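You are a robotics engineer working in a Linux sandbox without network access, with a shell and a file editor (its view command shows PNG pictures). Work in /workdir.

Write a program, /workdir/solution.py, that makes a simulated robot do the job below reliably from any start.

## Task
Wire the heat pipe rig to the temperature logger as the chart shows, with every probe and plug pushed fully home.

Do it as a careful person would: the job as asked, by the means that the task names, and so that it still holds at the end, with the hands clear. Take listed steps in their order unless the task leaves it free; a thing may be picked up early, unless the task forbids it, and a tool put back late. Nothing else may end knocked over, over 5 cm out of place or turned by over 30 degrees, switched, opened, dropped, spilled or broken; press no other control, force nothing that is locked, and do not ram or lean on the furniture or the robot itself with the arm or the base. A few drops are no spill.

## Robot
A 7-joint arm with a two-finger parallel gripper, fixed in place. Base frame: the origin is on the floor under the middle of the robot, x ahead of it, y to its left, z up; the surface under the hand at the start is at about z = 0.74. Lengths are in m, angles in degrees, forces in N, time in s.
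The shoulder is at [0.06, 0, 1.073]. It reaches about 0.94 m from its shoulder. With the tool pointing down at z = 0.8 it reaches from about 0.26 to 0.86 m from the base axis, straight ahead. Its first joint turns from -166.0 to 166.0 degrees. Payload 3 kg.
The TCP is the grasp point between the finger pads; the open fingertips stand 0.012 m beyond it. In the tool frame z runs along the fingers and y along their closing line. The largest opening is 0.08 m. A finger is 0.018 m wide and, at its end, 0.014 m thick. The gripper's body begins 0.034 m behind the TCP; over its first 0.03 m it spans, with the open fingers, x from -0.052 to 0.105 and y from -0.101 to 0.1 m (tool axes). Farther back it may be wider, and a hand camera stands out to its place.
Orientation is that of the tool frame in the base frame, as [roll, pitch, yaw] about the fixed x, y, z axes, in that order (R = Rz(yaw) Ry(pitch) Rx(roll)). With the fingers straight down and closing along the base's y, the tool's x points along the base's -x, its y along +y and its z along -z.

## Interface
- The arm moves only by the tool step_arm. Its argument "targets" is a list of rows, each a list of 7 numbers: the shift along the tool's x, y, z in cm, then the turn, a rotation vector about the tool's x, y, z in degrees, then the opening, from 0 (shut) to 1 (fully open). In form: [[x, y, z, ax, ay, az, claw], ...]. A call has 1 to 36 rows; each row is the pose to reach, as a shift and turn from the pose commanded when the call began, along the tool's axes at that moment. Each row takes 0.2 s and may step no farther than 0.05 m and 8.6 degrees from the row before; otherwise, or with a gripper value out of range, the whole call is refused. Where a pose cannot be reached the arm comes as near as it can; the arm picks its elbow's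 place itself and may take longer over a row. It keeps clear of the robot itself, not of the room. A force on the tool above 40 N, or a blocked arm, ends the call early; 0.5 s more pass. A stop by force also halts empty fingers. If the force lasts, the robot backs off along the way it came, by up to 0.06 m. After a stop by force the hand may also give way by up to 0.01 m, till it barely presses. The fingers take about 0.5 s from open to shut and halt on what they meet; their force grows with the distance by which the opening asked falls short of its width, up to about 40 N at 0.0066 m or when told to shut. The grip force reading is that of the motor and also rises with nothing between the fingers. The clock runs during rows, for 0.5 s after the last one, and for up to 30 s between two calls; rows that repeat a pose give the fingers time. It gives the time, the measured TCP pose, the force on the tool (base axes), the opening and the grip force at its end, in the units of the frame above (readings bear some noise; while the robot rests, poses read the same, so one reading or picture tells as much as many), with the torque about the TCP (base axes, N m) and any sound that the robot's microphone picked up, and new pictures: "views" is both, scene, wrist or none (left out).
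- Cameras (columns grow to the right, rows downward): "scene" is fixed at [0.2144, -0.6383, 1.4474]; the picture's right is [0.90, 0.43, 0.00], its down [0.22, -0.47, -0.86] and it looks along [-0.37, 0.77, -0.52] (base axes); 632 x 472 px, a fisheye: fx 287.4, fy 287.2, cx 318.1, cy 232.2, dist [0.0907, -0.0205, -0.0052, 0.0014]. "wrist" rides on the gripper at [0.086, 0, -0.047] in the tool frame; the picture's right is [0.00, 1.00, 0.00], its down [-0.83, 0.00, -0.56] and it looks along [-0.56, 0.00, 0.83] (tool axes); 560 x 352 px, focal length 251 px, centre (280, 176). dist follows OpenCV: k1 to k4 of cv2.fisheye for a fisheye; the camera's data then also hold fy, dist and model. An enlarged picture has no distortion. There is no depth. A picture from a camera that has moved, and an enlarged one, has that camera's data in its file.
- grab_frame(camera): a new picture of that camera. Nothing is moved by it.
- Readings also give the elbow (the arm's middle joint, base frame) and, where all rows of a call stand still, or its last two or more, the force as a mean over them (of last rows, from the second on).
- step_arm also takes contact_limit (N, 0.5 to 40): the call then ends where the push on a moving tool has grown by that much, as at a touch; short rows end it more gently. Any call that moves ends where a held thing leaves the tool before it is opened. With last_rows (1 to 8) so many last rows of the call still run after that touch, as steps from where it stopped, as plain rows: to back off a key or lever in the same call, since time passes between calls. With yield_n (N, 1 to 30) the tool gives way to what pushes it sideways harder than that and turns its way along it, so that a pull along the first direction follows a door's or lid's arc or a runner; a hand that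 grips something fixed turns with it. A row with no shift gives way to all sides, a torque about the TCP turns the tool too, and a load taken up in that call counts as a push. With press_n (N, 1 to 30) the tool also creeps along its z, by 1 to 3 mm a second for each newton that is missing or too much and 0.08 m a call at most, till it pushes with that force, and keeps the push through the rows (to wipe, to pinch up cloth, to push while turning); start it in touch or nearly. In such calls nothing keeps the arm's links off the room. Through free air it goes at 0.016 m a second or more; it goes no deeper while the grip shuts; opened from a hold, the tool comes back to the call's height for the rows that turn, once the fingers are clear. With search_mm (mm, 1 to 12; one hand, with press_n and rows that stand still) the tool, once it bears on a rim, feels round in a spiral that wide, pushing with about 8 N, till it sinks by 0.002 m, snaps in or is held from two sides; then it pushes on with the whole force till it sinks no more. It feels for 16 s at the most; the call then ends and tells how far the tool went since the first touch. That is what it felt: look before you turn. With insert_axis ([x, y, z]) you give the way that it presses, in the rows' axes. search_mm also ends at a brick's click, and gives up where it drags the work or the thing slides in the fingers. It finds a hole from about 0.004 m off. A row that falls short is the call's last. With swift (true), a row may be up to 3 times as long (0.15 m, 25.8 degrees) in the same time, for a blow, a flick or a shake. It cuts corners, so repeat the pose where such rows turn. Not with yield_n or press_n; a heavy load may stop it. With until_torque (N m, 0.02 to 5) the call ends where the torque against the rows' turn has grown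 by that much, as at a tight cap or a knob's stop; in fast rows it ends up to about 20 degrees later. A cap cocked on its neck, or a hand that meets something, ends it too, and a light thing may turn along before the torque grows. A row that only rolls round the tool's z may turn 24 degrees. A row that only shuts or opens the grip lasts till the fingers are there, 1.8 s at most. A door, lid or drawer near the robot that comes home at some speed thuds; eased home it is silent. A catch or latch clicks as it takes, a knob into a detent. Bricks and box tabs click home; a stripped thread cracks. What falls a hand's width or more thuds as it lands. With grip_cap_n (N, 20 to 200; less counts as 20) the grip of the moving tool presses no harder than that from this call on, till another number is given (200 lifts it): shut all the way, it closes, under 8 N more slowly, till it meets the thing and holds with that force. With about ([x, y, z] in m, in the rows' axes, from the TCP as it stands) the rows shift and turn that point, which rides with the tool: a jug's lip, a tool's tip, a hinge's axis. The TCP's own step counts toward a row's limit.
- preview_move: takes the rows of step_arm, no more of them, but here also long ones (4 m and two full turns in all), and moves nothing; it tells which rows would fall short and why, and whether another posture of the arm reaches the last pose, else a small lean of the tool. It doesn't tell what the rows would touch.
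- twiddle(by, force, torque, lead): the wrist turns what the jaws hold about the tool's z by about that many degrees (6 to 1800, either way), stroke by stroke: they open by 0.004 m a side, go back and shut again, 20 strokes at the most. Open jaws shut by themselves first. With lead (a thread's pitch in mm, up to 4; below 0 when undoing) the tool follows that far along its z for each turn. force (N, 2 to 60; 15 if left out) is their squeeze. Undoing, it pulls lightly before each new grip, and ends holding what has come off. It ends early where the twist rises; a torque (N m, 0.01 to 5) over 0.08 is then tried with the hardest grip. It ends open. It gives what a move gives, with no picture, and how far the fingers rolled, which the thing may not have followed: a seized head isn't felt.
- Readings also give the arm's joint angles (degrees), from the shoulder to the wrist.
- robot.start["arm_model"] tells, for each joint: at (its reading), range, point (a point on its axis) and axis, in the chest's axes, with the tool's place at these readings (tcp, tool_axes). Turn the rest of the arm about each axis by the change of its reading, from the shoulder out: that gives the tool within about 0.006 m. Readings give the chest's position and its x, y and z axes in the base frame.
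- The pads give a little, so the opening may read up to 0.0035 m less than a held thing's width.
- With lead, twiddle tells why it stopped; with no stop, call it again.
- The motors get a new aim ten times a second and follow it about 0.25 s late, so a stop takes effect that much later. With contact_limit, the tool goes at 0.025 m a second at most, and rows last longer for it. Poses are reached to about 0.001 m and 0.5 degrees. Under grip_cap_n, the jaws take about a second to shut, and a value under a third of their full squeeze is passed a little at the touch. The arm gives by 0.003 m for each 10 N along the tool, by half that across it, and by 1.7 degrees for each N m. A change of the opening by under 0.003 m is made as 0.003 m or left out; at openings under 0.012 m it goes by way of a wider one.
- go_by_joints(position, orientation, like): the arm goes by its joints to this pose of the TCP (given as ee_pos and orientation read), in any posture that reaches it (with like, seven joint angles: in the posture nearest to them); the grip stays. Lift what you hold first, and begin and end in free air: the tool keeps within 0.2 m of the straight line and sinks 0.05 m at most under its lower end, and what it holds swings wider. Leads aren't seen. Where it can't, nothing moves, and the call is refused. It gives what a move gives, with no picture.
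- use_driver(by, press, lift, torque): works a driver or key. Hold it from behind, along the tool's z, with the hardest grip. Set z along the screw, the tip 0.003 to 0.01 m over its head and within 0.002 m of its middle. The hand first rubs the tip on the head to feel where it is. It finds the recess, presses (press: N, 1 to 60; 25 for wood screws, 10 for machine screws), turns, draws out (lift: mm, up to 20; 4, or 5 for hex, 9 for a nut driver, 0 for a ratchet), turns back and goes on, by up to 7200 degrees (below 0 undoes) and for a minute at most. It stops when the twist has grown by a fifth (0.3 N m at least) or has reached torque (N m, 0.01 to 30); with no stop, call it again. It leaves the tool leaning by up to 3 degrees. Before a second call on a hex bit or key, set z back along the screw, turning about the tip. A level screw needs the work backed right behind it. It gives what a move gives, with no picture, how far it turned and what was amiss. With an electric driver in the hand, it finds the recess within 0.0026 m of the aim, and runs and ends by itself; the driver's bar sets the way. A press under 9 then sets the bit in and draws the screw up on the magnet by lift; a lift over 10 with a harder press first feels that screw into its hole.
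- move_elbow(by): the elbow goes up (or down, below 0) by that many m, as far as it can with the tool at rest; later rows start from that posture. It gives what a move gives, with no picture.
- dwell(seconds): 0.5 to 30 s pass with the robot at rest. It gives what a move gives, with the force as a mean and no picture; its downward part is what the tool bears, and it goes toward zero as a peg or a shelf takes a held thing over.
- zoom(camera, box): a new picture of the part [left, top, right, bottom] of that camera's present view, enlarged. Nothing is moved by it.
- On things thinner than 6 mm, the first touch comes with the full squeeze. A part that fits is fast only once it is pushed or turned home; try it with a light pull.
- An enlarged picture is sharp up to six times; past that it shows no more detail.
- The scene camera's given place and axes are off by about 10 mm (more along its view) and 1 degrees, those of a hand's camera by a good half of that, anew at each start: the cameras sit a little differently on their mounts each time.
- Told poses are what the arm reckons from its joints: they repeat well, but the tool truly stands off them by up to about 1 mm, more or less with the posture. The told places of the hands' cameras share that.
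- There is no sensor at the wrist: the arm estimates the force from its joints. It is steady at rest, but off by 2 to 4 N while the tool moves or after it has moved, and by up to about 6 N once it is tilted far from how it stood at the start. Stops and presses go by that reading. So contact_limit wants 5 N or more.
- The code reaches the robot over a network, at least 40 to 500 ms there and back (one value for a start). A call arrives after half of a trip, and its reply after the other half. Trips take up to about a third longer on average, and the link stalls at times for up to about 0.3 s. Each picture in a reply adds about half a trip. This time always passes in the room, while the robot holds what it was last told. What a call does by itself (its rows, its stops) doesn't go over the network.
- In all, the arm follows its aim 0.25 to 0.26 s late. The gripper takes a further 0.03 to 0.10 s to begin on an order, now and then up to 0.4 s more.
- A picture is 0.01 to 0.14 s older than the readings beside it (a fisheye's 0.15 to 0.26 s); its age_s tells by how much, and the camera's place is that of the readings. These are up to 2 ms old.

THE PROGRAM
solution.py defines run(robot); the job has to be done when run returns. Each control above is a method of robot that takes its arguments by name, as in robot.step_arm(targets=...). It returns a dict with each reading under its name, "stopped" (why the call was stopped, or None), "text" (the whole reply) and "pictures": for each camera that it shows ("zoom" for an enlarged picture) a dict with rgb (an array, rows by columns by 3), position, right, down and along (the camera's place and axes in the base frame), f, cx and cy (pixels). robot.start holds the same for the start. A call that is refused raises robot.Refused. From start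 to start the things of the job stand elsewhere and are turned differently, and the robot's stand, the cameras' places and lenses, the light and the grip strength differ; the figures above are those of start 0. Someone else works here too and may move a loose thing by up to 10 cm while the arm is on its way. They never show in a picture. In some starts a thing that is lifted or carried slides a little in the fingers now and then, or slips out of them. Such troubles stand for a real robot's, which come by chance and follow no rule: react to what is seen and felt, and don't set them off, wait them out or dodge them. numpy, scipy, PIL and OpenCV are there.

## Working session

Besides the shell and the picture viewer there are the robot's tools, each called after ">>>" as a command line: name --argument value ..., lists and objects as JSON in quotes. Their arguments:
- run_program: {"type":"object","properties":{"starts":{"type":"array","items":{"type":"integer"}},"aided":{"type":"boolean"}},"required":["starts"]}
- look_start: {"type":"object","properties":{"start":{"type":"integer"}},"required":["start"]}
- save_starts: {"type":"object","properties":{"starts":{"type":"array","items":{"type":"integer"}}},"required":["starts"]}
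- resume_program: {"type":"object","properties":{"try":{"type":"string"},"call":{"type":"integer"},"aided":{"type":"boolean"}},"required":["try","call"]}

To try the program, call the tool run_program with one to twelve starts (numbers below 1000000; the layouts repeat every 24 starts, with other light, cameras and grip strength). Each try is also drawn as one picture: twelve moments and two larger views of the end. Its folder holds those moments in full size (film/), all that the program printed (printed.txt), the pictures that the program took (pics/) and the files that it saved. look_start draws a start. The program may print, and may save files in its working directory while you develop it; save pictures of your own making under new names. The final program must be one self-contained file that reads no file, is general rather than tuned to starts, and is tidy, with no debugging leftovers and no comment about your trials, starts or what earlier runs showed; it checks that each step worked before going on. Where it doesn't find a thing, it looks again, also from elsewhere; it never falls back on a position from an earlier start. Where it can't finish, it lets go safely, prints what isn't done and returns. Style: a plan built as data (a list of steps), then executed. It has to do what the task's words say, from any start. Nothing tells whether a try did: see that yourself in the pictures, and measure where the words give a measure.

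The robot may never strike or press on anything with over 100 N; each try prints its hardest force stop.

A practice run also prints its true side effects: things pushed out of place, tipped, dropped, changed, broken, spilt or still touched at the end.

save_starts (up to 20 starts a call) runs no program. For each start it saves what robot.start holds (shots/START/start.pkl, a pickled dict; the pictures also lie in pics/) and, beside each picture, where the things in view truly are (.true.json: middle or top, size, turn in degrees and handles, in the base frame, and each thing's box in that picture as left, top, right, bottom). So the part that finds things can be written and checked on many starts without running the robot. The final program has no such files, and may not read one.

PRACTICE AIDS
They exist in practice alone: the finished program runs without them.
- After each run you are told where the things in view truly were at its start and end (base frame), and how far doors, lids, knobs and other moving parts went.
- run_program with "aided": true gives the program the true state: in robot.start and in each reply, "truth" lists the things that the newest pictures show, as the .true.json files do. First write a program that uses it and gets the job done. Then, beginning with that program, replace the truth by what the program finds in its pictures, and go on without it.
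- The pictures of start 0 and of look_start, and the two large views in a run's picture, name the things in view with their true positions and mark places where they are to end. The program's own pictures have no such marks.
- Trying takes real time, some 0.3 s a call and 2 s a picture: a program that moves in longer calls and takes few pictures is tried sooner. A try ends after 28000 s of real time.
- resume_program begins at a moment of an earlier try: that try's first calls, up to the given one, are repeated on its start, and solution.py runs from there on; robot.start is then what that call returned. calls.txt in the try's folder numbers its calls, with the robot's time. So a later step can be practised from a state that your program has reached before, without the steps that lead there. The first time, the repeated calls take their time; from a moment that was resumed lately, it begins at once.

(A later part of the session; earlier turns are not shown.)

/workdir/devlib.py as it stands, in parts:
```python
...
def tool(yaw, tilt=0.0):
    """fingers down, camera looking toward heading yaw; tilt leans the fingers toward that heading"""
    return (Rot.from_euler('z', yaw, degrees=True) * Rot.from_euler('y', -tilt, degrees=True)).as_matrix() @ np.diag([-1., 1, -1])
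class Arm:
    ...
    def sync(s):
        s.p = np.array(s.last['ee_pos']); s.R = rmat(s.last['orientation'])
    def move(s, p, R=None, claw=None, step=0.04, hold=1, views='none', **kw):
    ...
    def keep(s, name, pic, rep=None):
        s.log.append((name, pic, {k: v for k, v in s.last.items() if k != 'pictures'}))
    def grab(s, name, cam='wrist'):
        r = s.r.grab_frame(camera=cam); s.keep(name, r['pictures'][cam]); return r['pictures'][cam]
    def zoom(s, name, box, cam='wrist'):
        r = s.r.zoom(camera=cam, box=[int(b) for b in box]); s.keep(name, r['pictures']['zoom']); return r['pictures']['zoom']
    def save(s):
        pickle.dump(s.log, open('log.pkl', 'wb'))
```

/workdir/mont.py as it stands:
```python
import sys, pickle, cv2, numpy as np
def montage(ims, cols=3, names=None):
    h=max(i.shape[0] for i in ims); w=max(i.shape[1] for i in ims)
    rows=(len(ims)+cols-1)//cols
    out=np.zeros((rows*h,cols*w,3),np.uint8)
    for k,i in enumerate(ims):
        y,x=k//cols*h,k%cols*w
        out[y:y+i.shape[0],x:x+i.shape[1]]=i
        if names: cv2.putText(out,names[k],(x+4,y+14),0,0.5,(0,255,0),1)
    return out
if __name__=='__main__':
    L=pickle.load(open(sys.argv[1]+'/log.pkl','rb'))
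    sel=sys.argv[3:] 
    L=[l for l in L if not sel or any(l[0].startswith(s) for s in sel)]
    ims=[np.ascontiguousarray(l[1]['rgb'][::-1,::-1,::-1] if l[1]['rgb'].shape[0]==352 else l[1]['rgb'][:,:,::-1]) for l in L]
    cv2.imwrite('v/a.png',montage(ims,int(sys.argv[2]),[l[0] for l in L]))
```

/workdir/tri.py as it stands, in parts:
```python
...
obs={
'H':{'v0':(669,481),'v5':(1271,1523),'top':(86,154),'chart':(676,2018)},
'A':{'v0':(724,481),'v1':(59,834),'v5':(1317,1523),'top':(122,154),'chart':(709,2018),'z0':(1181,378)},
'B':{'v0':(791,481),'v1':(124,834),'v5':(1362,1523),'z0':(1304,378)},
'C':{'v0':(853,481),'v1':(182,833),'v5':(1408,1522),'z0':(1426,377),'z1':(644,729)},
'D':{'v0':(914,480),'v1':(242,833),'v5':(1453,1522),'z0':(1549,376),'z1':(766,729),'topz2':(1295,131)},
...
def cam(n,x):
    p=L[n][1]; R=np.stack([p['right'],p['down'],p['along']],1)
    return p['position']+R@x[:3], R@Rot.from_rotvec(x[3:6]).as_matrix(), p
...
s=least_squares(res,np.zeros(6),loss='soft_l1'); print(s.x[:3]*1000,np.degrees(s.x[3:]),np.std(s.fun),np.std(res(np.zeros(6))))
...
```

>>> run_program --starts '[6]'

```text
start 6: the program ran to its end; ended at 151 s after 75 calls; force stops 1, the hardest at 40 N; side effects: none; picture: runs/005_start6/film.png
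truly, at the start (base frame, m): heater lead middle [0.716, -0.228, 0.743]; red plug middle [0.691, 0.03, 0.748], turned 5.0 degrees; red plug middle [0.74, -0.487, 0.748], turned -175.0 degrees; thermocouple lead middle [0.644, -0.136, 0.743]; steel probe middle [0.643, 0.126, 0.748], turned 0.0 degrees; yellow plug middle [0.645, -0.398, 0.748], turned -180.0 degrees; thermocouple lead middle [0.583, -0.181, 0.743]; steel probe middle [0.58, 0.081, 0.748], turned 1.0 degrees; yellow plug middle [0.586, -0.443, 0.748], turned -179.0 degrees; thermocouple lead middle [0.544, -0.255, 0.743]; steel probe middle [0.532, 0.006, 0.748], turned 3.0 degrees; yellow plug middle [0.556, -0.517, 0.748], turned -177.0 degrees; thermocouple lead middle [0.496, -0.114, 0.743]; steel probe middle [0.494, 0.148, 0.748], turned 0.0 degrees; yellow plug middle [0.499, -0.376, 0.748], turned -179.0 degrees
truly, at the end (base frame, m): heater lead middle [0.716, -0.228, 0.743]; red plug middle [0.691, 0.03, 0.748], turned 5.0 degrees; red plug middle [0.74, -0.487, 0.748], turned -175.0 degrees; thermocouple lead middle [0.644, -0.136, 0.743]; steel probe middle [0.643, 0.126, 0.748], turned 0.0 degrees; yellow plug middle [0.645, -0.398, 0.748], turned -180.0 degrees; thermocouple lead middle [0.583, -0.181, 0.743]; steel probe middle [0.58, 0.081, 0.748], turned 1.0 degrees; yellow plug middle [0.586, -0.443, 0.748], turned -179.0 degrees; thermocouple lead middle [0.544, -0.255, 0.743]; steel probe middle [0.532, 0.006, 0.748], turned 3.0 degrees; yellow plug middle [0.556, -0.517, 0.748], turned -177.0 degrees; thermocouple lead middle [0.496, -0.114, 0.743]; steel probe middle [0.494, 0.148, 0.748], turned 0.0 degrees; yellow plug middle [0.499, -0.376, 0.748], turned -179.0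 degrees
0.0199 0.0 stopped in row 18: the force on the tool
table 40 29.0 [0.6201, 0.2501, 0.7625] [-180.0, 39.3, -180.0] [-0.8, 0.2, 0.2] [-0.21, -0.22, -0.22] 0.0199 0.1 stopped in row 16: the force on the tool
logger 0 43.4 [0.7136, -0.3093, 0.7823] [-179.7, 1.1, -179.8] [-2.3, -0.2, 0.8] [0.05, -0.36, -0.13] 0.0199 0.1 stopped in row 10: the force on the tool
logger 10 48.8 [0.7213, -0.3104, 0.7794] [179.8, 9.9, -180.0] [-3.8, 0.2, 2.4] [0.06, -0.41, 0.09] 0.0199 0.1 stopped in row 13: the force on the tool
logger 15 54.3 [0.7263, -0.3108, 0.7809] [179.8, 14.9, -180.0] [-2.6, 0.0, 0.4] [-0.19, -0.33, -0.07] 0.0199 0.1 stopped in row 14: the force on the tool
logger 18 60.1 [0.7295, -0.3089, 0.7794] [-180.0, 18.3, -179.9] [-3.1, 0.8, -0.1] [-0.11, -0.46, -0.04] 0.0199 0.0 stopped in row 16: the force on the tool
logger 20 66.4 [0.7377, -0.3102, 0.782] [-179.8, 20.1, 179.8] [-2.5, 1.8, 2.6] [-0.2, -0.41, -0.01] 0.0199 0.1 stopped in row 18: the force on the tool
logger 22 72.7 [0.7333, -0.3099, 0.7783] [-179.8, 21.8, -179.9] [-4.6, -0.3, 1.7] [-0.04, -0.45, -0.1] 0.0199 0.1 stopped in row 17: the force on the tool
logger 25 79.8 [0.7465, -0.31, 0.7811] [180.0, 25.5, -179.9] [-2.5, 1.9, 2.7] [-0.4, -0.3, -0.16] 0.0199 0.0 stopped in row 21: the force on the tool
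side 0 90.7 [0.6631, -0.2798, 0.7852] [-179.8, 0.1, 89.9] [0.0, -0.8, -0.9] [0.01, -0.31, 0.0] 0.0199 0.0 stopped in row 13: the force on the tool
side 15 100.9 [0.7013, -0.28, 0.7865] [164.4, 0.4, 90.1] [-2.8, 1.8, 0.6] [-0.22, -0.53, 0.04] 0.0199 0.1 stopped in row 22: the force on the tool
side 30 113.5 [0.7379, -0.2803, 0.7861] [150.0, -0.3, 89.8] [-5.6, -0.3, 3.0] [-0.08, -0.38, 0.09] 0.0198 0.0 stopped in row 33: the force on the tool
table roll 15 125.6 [0.5988, 0.2699, 0.7581] [165.2, -0.4, 179.9] [-2.9, 0.5, 1.5] [-0.05, -0.39, -0.06] 0.0199 0.0 stopped in row 18: the force on the tool
table roll 20 131.9 [0.6014, 0.2691, 0.7599] [159.7, 0.2, 180.0] [0.6, -0.2, 1.2] [0.13, -0.12, 0.13] 0.0199 0.1 stopped in row 17: the force on the tool
table roll 25 138.0 [0.5991, 0.2701, 0.7612] [155.1, -0.1, -179.9] [-2.9, -1.6, 2.5] [0.06, -0.33, -0.06] 0.0198 0.0 stopped in row 16: the force on the tool
table roll 30 144.1 [0.5996, 0.2704, 0.7626] [150.1, 0.0, -179.9] [-1.1, -1.2, 1.6] [0.07, -0.2, 0.05] 0.0199 0.1 stopped in row 16: the force on the tool
table roll 40 150.0 [0.6005, 0.2699, 0.7733] [140.2, 0.2, 179.9] [-0.9, -0.6, -0.2] [0.05, -0.3, 0.11] 0.0199 0.1 stopped in row 14: the force on the tool
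```

```bash
cd /workdir; d=$(ls -d runs/* | tail -1); cut -c1-150 $d/printed.txt; python3 mont.py $d 2
```

```text
table 0 7.7 [0.6199, 0.2498, 0.7521] [180.0, -0.1, 180.0] [-0.9, 0.0, 4.8] [-0.1, -0.16, -0.02] 0.0199 0.1 stopped in row 9: the force on the tool 
table 25 14.2 [0.6194, 0.2502, 0.7549] [-179.9, 25.1, -179.7] [-1.1, -2.8, 2.1] [0.03, -0.15, 0.02] 0.0198 0.1 stopped in row 9: the force on the tool
table 30 21.7 [0.6205, 0.2497, 0.7549] [179.8, 29.9, 179.5] [-1.8, -0.7, 3.4] [-0.14, -0.14, -0.23] 0.0199 0.0 stopped in row 18: the force on the too
table 40 29.0 [0.6201, 0.2501, 0.7625] [-180.0, 39.3, -180.0] [-0.8, 0.2, 0.2] [-0.21, -0.22, -0.22] 0.0199 0.1 stopped in row 16: the force on the to
logger 0 43.4 [0.7136, -0.3093, 0.7823] [-179.7, 1.1, -179.8] [-2.3, -0.2, 0.8] [0.05, -0.36, -0.13] 0.0199 0.1 stopped in row 10: the force on the to
logger 10 48.8 [0.7213, -0.3104, 0.7794] [179.8, 9.9, -180.0] [-3.8, 0.2, 2.4] [0.06, -0.41, 0.09] 0.0199 0.1 stopped in row 13: the force on the tool
logger 15 54.3 [0.7263, -0.3108, 0.7809] [179.8, 14.9, -180.0] [-2.6, 0.0, 0.4] [-0.19, -0.33, -0.07] 0.0199 0.1 stopped in row 14: the force on the t
logger 18 60.1 [0.7295, -0.3089, 0.7794] [-180.0, 18.3, -179.9] [-3.1, 0.8, -0.1] [-0.11, -0.46, -0.04] 0.0199 0.0 stopped in row 16: the force on the
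logger 20 66.4 [0.7377, -0.3102, 0.782] [-179.8, 20.1, 179.8] [-2.5, 1.8, 2.6] [-0.2, -0.41, -0.01] 0.0199 0.1 stopped in row 18: the force on the too
logger 22 72.7 [0.7333, -0.3099, 0.7783] [-179.8, 21.8, -179.9] [-4.6, -0.3, 1.7] [-0.04, -0.45, -0.1] 0.0199 0.1 stopped in row 17: the force on the 
logger 25 79.8 [0.7465, -0.31, 0.7811] [180.0, 25.5, -179.9] [-2.5, 1.9, 2.7] [-0.4, -0.3, -0.16] 0.0199 0.0 stopped in row 21: the force on the tool
side 0 90.7 [0.6631, -0.2798, 0.7852] [-179.8, 0.1, 89.9] [0.0, -0.8, -0.9] [0.01, -0.31, 0.0] 0.0199 0.0 stopped in row 13: the force on the tool
side 15 100.9 [0.7013, -0.28, 0.7865] [164.4, 0.4, 90.1] [-2.8, 1.8, 0.6] [-0.22, -0.53, 0.04] 0.0199 0.1 stopped in row 22: the force on the tool
side 30 113.5 [0.7379, -0.2803, 0.7861] [150.0, -0.3, 89.8] [-5.6, -0.3, 3.0] [-0.08, -0.38, 0.09] 0.0198 0.0 stopped in row 33: the force on the tool
table roll 15 125.6 [0.5988, 0.2699, 0.7581] [165.2, -0.4, 179.9] [-2.9, 0.5, 1.5] [-0.05, -0.39, -0.06] 0.0199 0.0 stopped in row 18: the force on th
table roll 20 131.9 [0.6014, 0.2691, 0.7599] [159.7, 0.2, 180.0] [0.6, -0.2, 1.2] [0.13, -0.12, 0.13] 0.0199 0.1 stopped in row 17: the force on the t
table roll 25 138.0 [0.5991, 0.2701, 0.7612] [155.1, -0.1, -179.9] [-2.9, -1.6, 2.5] [0.06, -0.33, -0.06] 0.0198 0.0 stopped in row 16: the force on t
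table roll 30 144.1 [0.5996, 0.2704, 0.7626] [150.1, 0.0, -179.9] [-1.1, -1.2, 1.6] [0.07, -0.2, 0.05] 0.0199 0.1 stopped in row 16: the force on the 
table roll 40 150.0 [0.6005, 0.2699, 0.7733] [140.2, 0.2, 179.9] [-0.9, -0.6, -0.2] [0.05, -0.3, 0.11] 0.0199 0.1 stopped in row 14: the force on the 
```

View /workdir/v/a.png

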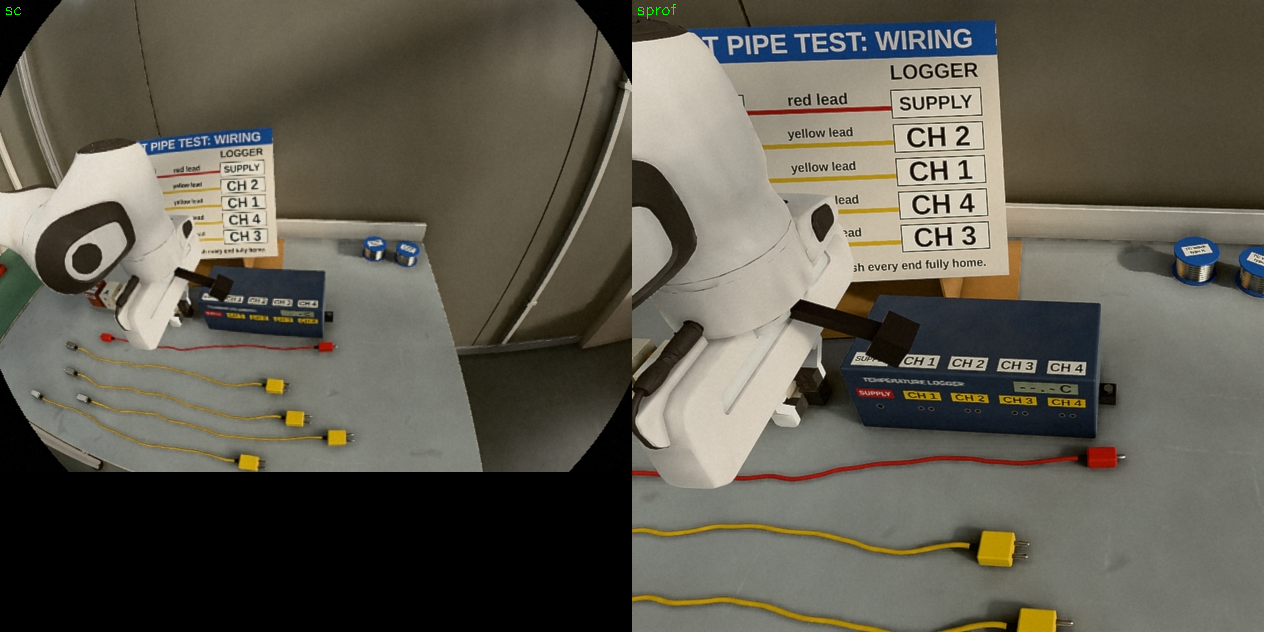

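```bash
cd /workdir; cat > exp4.py <<'EOF'
def run(robot):
    a = Arm(robot)
    def show(tag, r): print(tag, r['t'], r['ee_pos'], r['orientation'], r['contact_force'], r['ft_torque'], r['grip_width'], r['grasp_force'], (r['stopped'] or ''), [l for l in r['text'].split('\n') if ':' not in l or 'sound' in l or 'hear' in l])
    def truth(name):
        r=robot.grab_frame(camera='scene')
        for t in r['truth']:
            if t['name']==name: print('   ',t)
    TL=23
    for name,c,h,sock,w in (('steel probe',(0.580,0.081),91,(0.7665,-0.0612),0.016),('yellow plug',(0.586,-0.443),-89,(0.7665,-0.3512),0.024)):
        d=np.array([np.cos(np.radians(h)),np.sin(np.radians(h)),0]); p=np.array([*c,0.7556])-0.006*d
        a.move([*p[:2],0.90], tool(h,0), claw=(w+0.016)/0.08)
        a.move(p+[0,0,0.05], tool(h,TL)); a.grab('pre')
        show('down',a.move(p, step=0.015)); a.grab('at')
        show('shut',a.move(p, claw=0, hold=3))
        a.zoom('held',[210,250,350,338])
        a.move(p+[0,0,0.08], step=0.02)
        q=np.array([sock[0]-0.06,sock[1],0.7876])
        show('over',a.move(q+[0,0,0.04], tool(0,TL))); a.grab('over'); a.zoom('overz',[210,250,350,338])
        show('front',a.move(q)); a.grab('front'); a.zoom('frontz',[210,250,350,338])
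        a.move(q+[0.02,0,0],step=0.01)
        truth(name)
        ax=a.R.T@[1,0,0]
        r=robot.step_arm(targets=[[0,0,0,0,0,0,0]]*10, press_n=25, search_mm=5, insert_axis=[float(x) for x in ax], views='none'); a.last=r; show('search',r); print(r['text'])
        a.sync(); a.grab('in'); truth(name)
        show('open',a.move(a.p, claw=(w+0.008)/0.08, hold=3))
        a.move(a.p+[-0.01,0,0.05],step=0.02); a.move(a.p+[-0.04,0,0.03]); a.grab('after'); truth(name)
    a.zoom('sc',[80,250,340,400],'scene')
    a.save()
EOF
cat devlib.py exp4.py > solution.py
```

```text
(no output)
```

>>> run_program --starts '[6]' --aided true

```text
start 6: the program ran to its end; ended at 58 s after 49 calls; force stops 0; side effects: none; picture: runs/006_start6/film.png
truly, at the start (base frame, m): heater lead middle [0.716, -0.228, 0.743]; red plug middle [0.691, 0.03, 0.748], turned 5.0 degrees; red plug middle [0.74, -0.487, 0.748], turned -175.0 degrees; thermocouple lead middle [0.644, -0.136, 0.743]; steel probe middle [0.643, 0.126, 0.748], turned 0.0 degrees; yellow plug middle [0.645, -0.398, 0.748], turned -180.0 degrees; thermocouple lead middle [0.583, -0.181, 0.743]; steel probe middle [0.58, 0.081, 0.748], turned 1.0 degrees; yellow plug middle [0.586, -0.443, 0.748], turned -179.0 degrees; thermocouple lead middle [0.544, -0.255, 0.743]; steel probe middle [0.532, 0.006, 0.748], turned 3.0 degrees; yellow plug middle [0.556, -0.517, 0.748], turned -177.0 degrees; thermocouple lead middle [0.496, -0.114, 0.743]; steel probe middle [0.494, 0.148, 0.748], turned 0.0 degrees; yellow plug middle [0.499, -0.376, 0.748], turned -179.0 degrees
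truly, at the end (base frame, m): heater lead middle [0.716, -0.228, 0.743]; red plug middle [0.74, -0.487, 0.748], turned -175.0 degrees; thermocouple lead middle [0.644, -0.136, 0.743]; steel probe middle [0.643, 0.126, 0.748], turned 0.0 degrees; yellow plug middle [0.645, -0.398, 0.748], turned -180.0 degrees; thermocouple lead middle [0.634, -0.206, 0.757]; yellow plug middle [0.752, -0.35, 0.782], turned -92.0 degrees; thermocouple lead middle [0.544, -0.256, 0.743]; steel probe middle [0.532, 0.006, 0.748], turned 3.0 degrees; yellow plug middle [0.556, -0.517, 0.748], turned -176.0 degrees; thermocouple lead middle [0.496, -0.114, 0.743]; steel probe middle [0.494, 0.148, 0.748], turned 0.0 degrees; yellow plug middle [0.499, -0.376, 0.748], turned -179.0 degrees; wiring chart middle [0.987, -0.146, 0.918], turned -83.0 degrees
79]}
    {'name': 'yellow plug', 'centre': [0.556, -0.517, 0.748], 'size': [0.024, 0.016, 0.054], 'yaw': -176.0, 'tilt': 90, 'foot_top_z': [0.74, 0.756]}
    {'name': 'yellow plug', 'centre': [0.499, -0.376, 0.748], 'size': [0.024, 0.016, 0.054], 'yaw': -179.0, 'tilt': 90, 'foot_top_z': [0.74, 0.756]}
search 52.8 [0.7327, -0.3492, 0.7899] [179.9, 20.8, 177.8] [-2.7, 1.6, 0.3] [-0.16, -0.15, -0.06] 0.023 42.8 stopped in row 10: it sank and bears again, or is held from two sides; the commanded pose is now the measured one ['heard: snap']
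t: 52.8
ee_pos: [0.7327, -0.3492, 0.7899]
orientation: [179.9, 20.8, 177.8]
contact_force: [-2.7, 1.6, 0.3]
mean force: [-10.78, 0.66, 1.54]
ft_torque: [-0.16, -0.15, -0.06]
grip_width: 0.023
grasp_force: 42.8
joint angles: [-20.9, 53.0, -7.7, 86.2, 34.2, 25.4, -51.4]
elbow: [0.3381, -0.1181, 1.198]
joints allow a turn about the tool's z of: [180.0, -200.0]
the tool went since the first touch: [0.0075, 0.002, 0.0022]
chest position: [0.0001, 0.0001, 1.0729]
chest axes: [[1.0, 0.0, 0.0001], [0.0, 1.0, 0.0], [-0.0001, 0.0, 1.0]]
heard: snap
stopped in row 10: it sank and bears again, or is held from two sides; the commanded pose is now the measured one
    {'name': 'yellow plug', 'centre': [0.645, -0.398, 0.748], 'size': [0.024, 0.016, 0.054], 'yaw': -180.0, 'tilt': 90, 'foot_top_z': [0.74, 0.756]}
    {'name': 'yellow plug', 'centre': [0.752, -0.35, 0.782], 'size': [0.024, 0.016, 0.054], 'yaw': -92.0, 'tilt': 89, 'foot_top_z': [0.774, 0.79]}
    {'name': 'yellow plug', 'centre': [0.556, -0.517, 0.748], 'size': [0.024, 0.016, 0.054], 'yaw': -176.0, 'tilt': 90, 'foot_top_z': [0.74, 0.756]}
    {'name': 'yellow plug', 'centre': [0.499, -0.376, 0.748], 'size': [0.024, 0.016, 0.054], 'yaw': -179.0, 'tilt': 90, 'foot_top_z': [0.74, 0.756]}
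open 54.8 [0.7327, -0.3491, 0.7898] [179.9, 20.8, 177.8] [-0.6, 1.0, 0.1] [-0.13, -0.14, -0.05] 0.0319 0.1  []
    {'name': 'yellow plug', 'centre': [0.645, -0.398, 0.748], 'size': [0.024, 0.016, 0.054], 'yaw': -180.0, 'tilt': 90, 'foot_top_z': [0.74, 0.756]}
    {'name': 'yellow plug', 'centre': [0.752, -0.35, 0.782], 'size': [0.024, 0.016, 0.054], 'yaw': -92.0, 'tilt': 90, 'foot_top_z': [0.774, 0.79]}
    {'name': 'yellow plug', 'centre': [0.556, -0.517, 0.748], 'size': [0.024, 0.016, 0.054], 'yaw': -176.0, 'tilt': 90, 'foot_top_z': [0.74, 0.756]}
    {'name': 'yellow plug', 'centre': [0.499, -0.376, 0.748], 'size': [0.024, 0.016, 0.054], 'yaw': -179.0, 'tilt': 90, 'foot_top_z': [0.74, 0.756]}
```

```bash
cd /workdir; d=$(ls -d runs/* | tail -1); cut -c1-330 $d/printed.txt | grep -v -e "chest" -e "^joint" -e elbow -e "foot_top_z': \[0.74, 0.756"; python3 mont.py $d 3 pre at held over front in after
```

```text
down 6.4 [0.58, 0.0752, 0.7559] [-180.0, 22.9, -89.1] [0.0, 0.9, 0.4] [-0.11, -0.25, 0.01] 0.0319 0.0  []
shut 8.2 [0.58, 0.0752, 0.7559] [-180.0, 22.9, -89.1] [0.0, 1.0, 0.4] [-0.12, -0.24, 0.01] 0.0152 43.7  []
over 13.3 [0.7066, -0.0613, 0.8277] [179.9, 23.0, -179.8] [-1.1, -1.2, -0.8] [0.01, -0.27, -0.07] 0.0152 42.7  []
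front 14.9 [0.7062, -0.0611, 0.7873] [179.9, 23.0, -179.8] [0.7, 0.3, 0.4] [-0.07, -0.03, -0.2] 0.0152 42.9  []
    {'name': 'steel probe', 'centre': [0.732, -0.061, 0.78], 'size': [0.016, 0.016, 0.054], 'yaw': -89.0, 'tilt': 90, 'foot_top_z': [0.772, 0.788]}
search 22.4 [0.746, -0.0604, 0.79] [179.6, 22.1, -179.9] [-5.2, -0.3, 1.5] [-0.11, -0.41, 0.0] 0.0152 43.1 stopped in row 10: it sank and bears again, or is held from two sides; the commanded pose is now the measured one ['heard: snap']
t: 22.4
ee_pos: [0.746, -0.0604, 0.79]
orientation: [179.6, 22.1, -179.9]
contact_force: [-5.2, -0.3, 1.5]
mean force: [-9.64, 0.79, 1.91]
ft_torque: [-0.11, -0.41, 0.0]
grip_width: 0.0152
grasp_force: 43.1
the tool went since the first touch: [0.014, 0.0009, 0.003]
heard: snap
stopped in row 10: it sank and bears again, or is held from two sides; the commanded pose is now the measured one
    {'name': 'steel probe', 'centre': [0.752, -0.06, 0.782], 'size': [0.016, 0.016, 0.054], 'yaw': -90.0, 'tilt': 89, 'foot_top_z': [0.774, 0.791]}
open 24.2 [0.746, -0.0604, 0.79] [179.6, 22.1, -179.9] [-4.1, -0.4, 1.6] [-0.14, -0.41, 0.0] 0.0241 0.1  []
    {'name': 'steel probe', 'centre': [0.752, -0.06, 0.782], 'size': [0.016, 0.016, 0.054], 'yaw': -90.0, 'tilt': 89, 'foot_top_z': [0.774, 0.79]}
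down 33.5 [0.586, -0.4372, 0.7551] [-179.8, 23.1, 91.2] [-1.2, 0.8, 1.8] [-0.05, -0.3, -0.03] 0.0401 0.2  []
shut 35.3 [0.586, -0.4372, 0.7552] [-179.8, 23.1, 91.2] [-1.3, 0.7, 1.2] [-0.06, -0.31, -0.02] 0.0232 43.3  []
over 40.3 [0.7075, -0.3509, 0.8272] [-179.9, 23.1, 180.0] [-2.6, -0.2, 1.0] [-0.15, -0.4, -0.1] 0.0232 42.5  []
front 41.8 [0.7071, -0.3514, 0.7874] [-179.9, 23.1, 179.9] [-1.4, 0.6, -0.2] [-0.24, -0.32, -0.09] 0.0232 43.1  []
    {'name': 'yellow plug', 'centre': [0.744, -0.351, 0.781], 'size': [0.024, 0.016, 0.054], 'yaw': -89.0, 'tilt': 92, 'foot_top_z': [0.772, 0.79]}
search 52.8 [0.7327, -0.3492, 0.7899] [179.9, 20.8, 177.8] [-2.7, 1.6, 0.3] [-0.16, -0.15, -0.06] 0.023 42.8 stopped in row 10: it sank and bears again, or is held from two sides; the commanded pose is now the measured one ['heard: snap']
t: 52.8
ee_pos: [0.7327, -0.3492, 0.7899]
orientation: [179.9, 20.8, 177.8]
contact_force: [-2.7, 1.6, 0.3]
mean force: [-10.78, 0.66, 1.54]
ft_torque: [-0.16, -0.15, -0.06]
grip_width: 0.023
grasp_force: 42.8
the tool went since the first touch: [0.0075, 0.002, 0.0022]
heard: snap
stopped in row 10: it sank and bears again, or is held from two sides; the commanded pose is now the measured one
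    {'name': 'yellow plug', 'centre': [0.752, -0.35, 0.782], 'size': [0.024, 0.016, 0.054], 'yaw': -92.0, 'tilt': 89, 'foot_top_z': [0.774, 0.79]}
open 54.8 [0.7327, -0.3491, 0.7898] [179.9, 20.8, 177.8] [-0.6, 1.0, 0.1] [-0.13, -0.14, -0.05] 0.0319 0.1  []
    {'name': 'yellow plug', 'centre': [0.752, -0.35, 0.782], 'size': [0.024, 0.016, 0.054], 'yaw': -92.0, 'tilt': 90, 'foot_top_z': [0.774, 0.79]}
```

View /workdir/v/a.png

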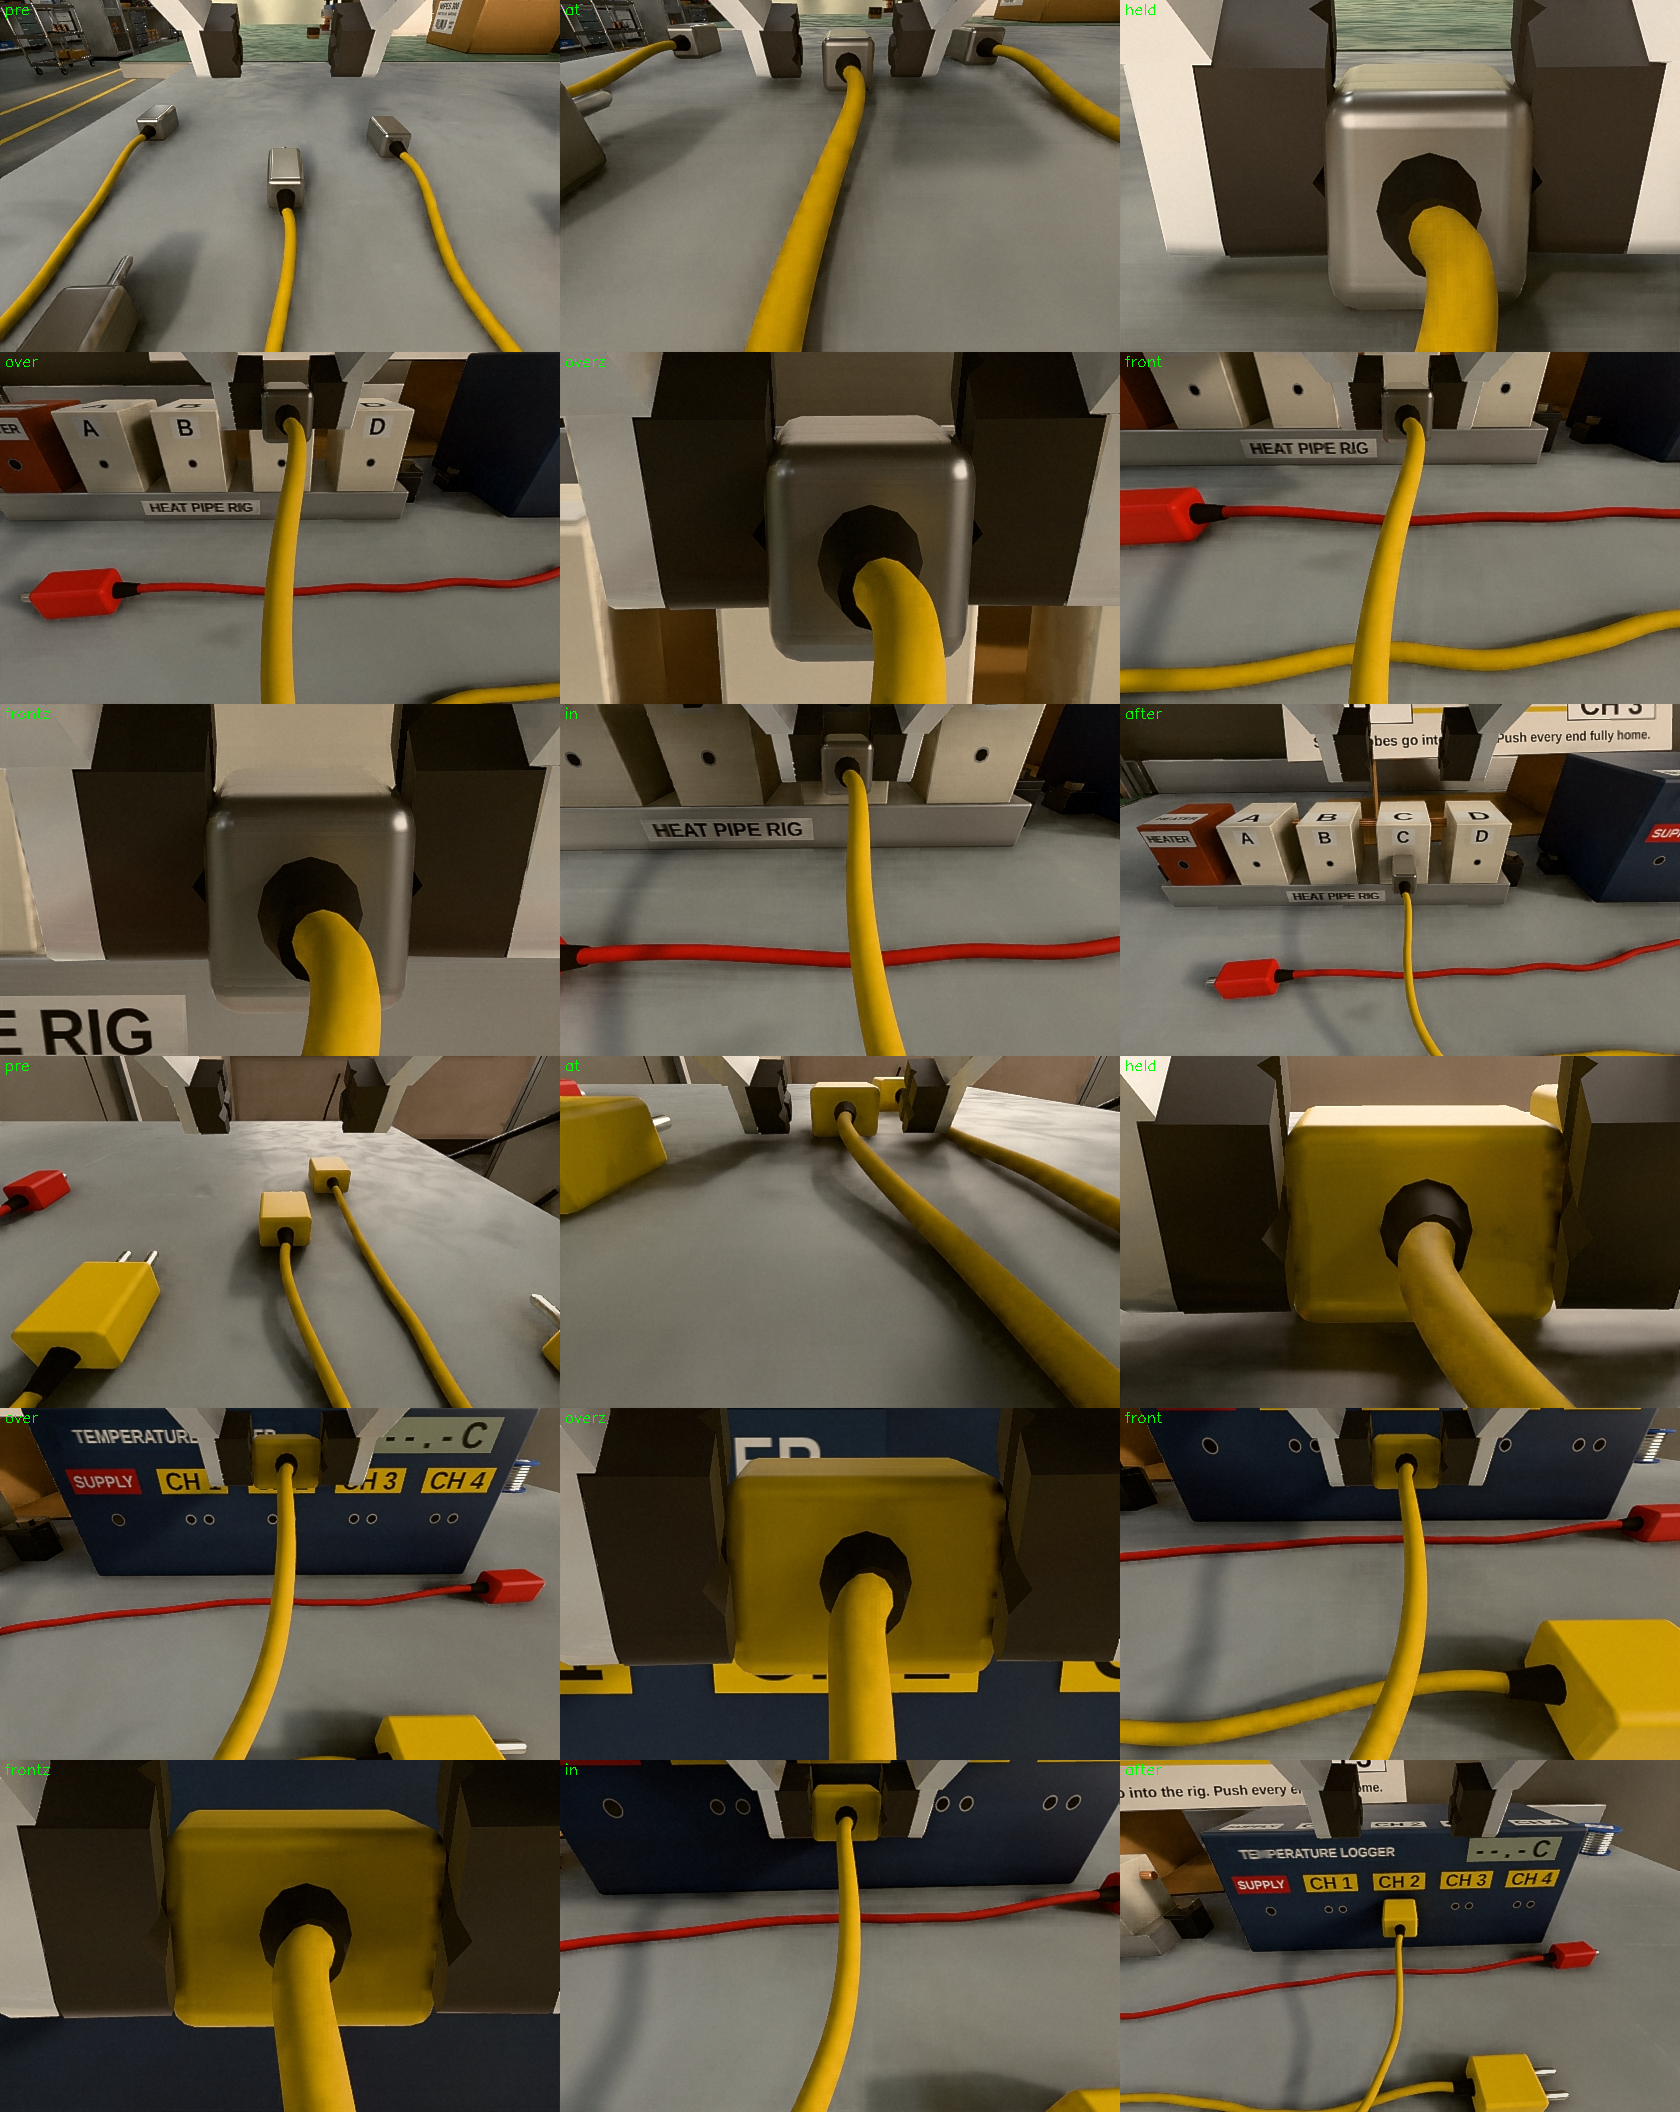

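```bash
cd /workdir; cat > rect.py <<'EOF'
exec(open('tri.py').read().split("for k,o in obs.items():\n    if len(o)>1")[0])
def rect(n,o,ex,ey,w,h,res_):
    c,R,p=cam(n,s.x)
    X,Y=np.meshgrid(np.arange(w)*res_,np.arange(h)*res_)
    P=np.array(o)+X[...,None]*ex+Y[...,None]*ey
    v=(P-c)@R
    return cv2.remap(p['rgb'][:,:,::-1].copy(),(v[...,0]/v[...,2]*p['f']+p['cx']).astype('f4'),(v[...,1]/v[...,2]*p['f']+p['cy']).astype('f4'),cv2.INTER_CUBIC)
ims=[]
for n,y0 in (('v3',-0.2),('v0',0.15)):
    im=rect(n,[0.7665,y0,0.864],np.array([0,-1,0]),np.array([0,0,-1]),1600,650,0.0002)
    for k in range(0,1600,50): cv2.line(im,(k,0),(k,8 if k%250 else 20),(0,255,0),1)
    for k in range(0,650,50): cv2.line(im,(0,k),(15,k),(0,255,0),1)
    ims.append(im)
cv2.imwrite('v/a.png',np.vstack(ims))
EOF
python3 rect.py
```

```text
[1.84493546e-03 1.49463267e+00 4.54112968e+00] [0.53676547 0.11007676 0.27578041] 1.0463402007729006 1.3015887031051705
```

View /workdir/v/a.png

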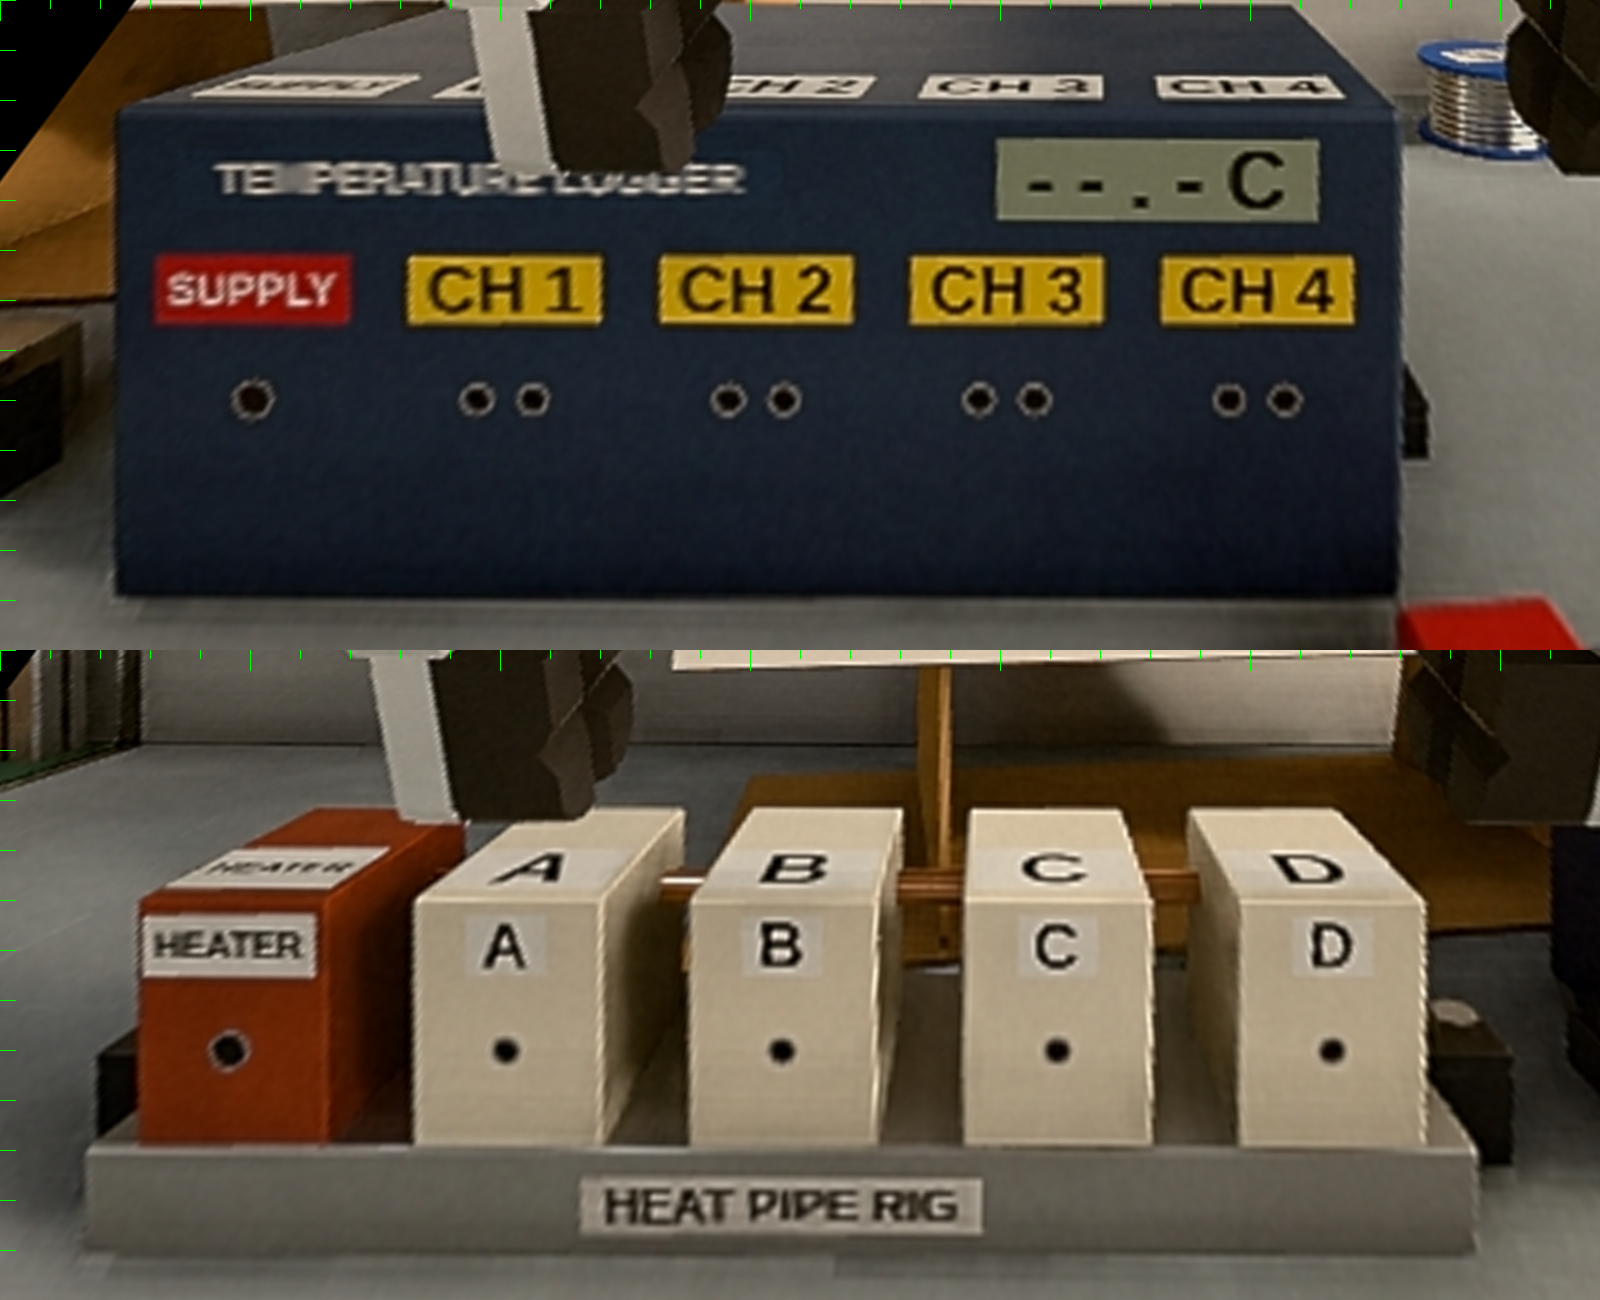

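```bash
cd /workdir; cat > exp5.py <<'EOF'
def run(robot):
    a = Arm(robot)
    def show(tag, r): print(tag, r['t'], r['ee_pos'], r['orientation'], r['contact_force'], r['grip_width'], r['grasp_force'], (r['stopped'] or '')[:50], r.get('heard'))
    def truth(c):
        r=robot.grab_frame(camera='wrist')
        T=[t for t in r['truth'] if 'lead' not in t['name']]
        t=min(T,key=lambda t:np.hypot(*(np.array(t['centre'][:2])-c[:2])))
        print('   ',t['name'],t['centre'],t['yaw'],t['tilt']); a.keep('w',r['pictures']['wrist'])
    r=robot.preview_move(targets=[[-70,0,20,0,0,0,1]]); print(r)
    r=robot.preview_move(targets=[[-7,0,2,0,0,0,1]]); print(r)
    # top views for measuring
    for c,h in (((0.691,0.03),95),((0.643,0.126),90),((0.645,-0.398),-90)):
        R=tool(0,-20); p=np.array([*c,0.748])-0.2*(R@[-0.56,0,0.83])-R@[0.086,0,-0.047]
        a.move([p[0],p[1],0.95],R,claw=1.0); a.move(p); a.zoom('m',[230,145,330,207])
    # lengthwise pinch
    for c,h,TL,off,z in (((0.740,-0.487),-85,30,0.013,0.7570),((0.643,0.126),90,23,0.008,0.761),((0.645,-0.398),-90,23,0.0,0.764)):
        d=np.array([np.cos(np.radians(h)),np.sin(np.radians(h)),0])
        hh=h+90 if h<0 else h-90; e=np.array([np.cos(np.radians(hh)),np.sin(np.radians(hh)),0])
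        p=np.array([*c,z])-0.002*d-off*e
        a.move(p+[-0.02,0,0.12], tool(hh,TL), claw=0.044/0.08)
        a.move(p+[0,0,0.025]); 
        show('down',a.move(p, step=0.005,contact_limit=12)); truth(p)
        show('shut',a.move(a.p, claw=0, hold=3)); truth(p)
        show('up',a.move(p+[-0.01,0,0.03], step=0.02))
        show('back',a.move(p+[-0.04,0.0,0.03], step=0.02)); truth(a.p)
        show('dn',a.move(p+[-0.04,0,0.001], step=0.01,contact_limit=12))
        a.move(a.p,claw=0.044/0.08,hold=2); q=a.p.copy(); a.move(a.p+[0,0,0.04]);  truth(q); a.move(a.p+[-0.03,0,0.08])
    # press and drag
    for c,h in (((0.580,0.081),91),((0.586,-0.443),-89),((0.691,0.03),95)):
        d=np.array([np.cos(np.radians(h)),np.sin(np.radians(h)),0])
        p=np.array([*c,0.756+0.0146])-0.002*d+[0.006,0,0]
        a.move(p+[0,0,0.1], tool(0,23), claw=0); a.move(p+[0,0,0.01])
        show('press',a.move(p-[0,0,0.0015], step=0.005)); truth(p)
        show('drag',a.move(a.p+[-0.05,0,0], step=0.01)); q=a.p.copy()
        a.move(a.p+[0,0,0.04]); truth(q); a.move(a.p+[0,0,0.06])
    a.move([0.60, -0.2, 1.05], tool(0, 0),claw=1); a.grab('w')
    a.save()
EOF
cat devlib.py exp5.py > solution.py
```

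```text
(no output)
```

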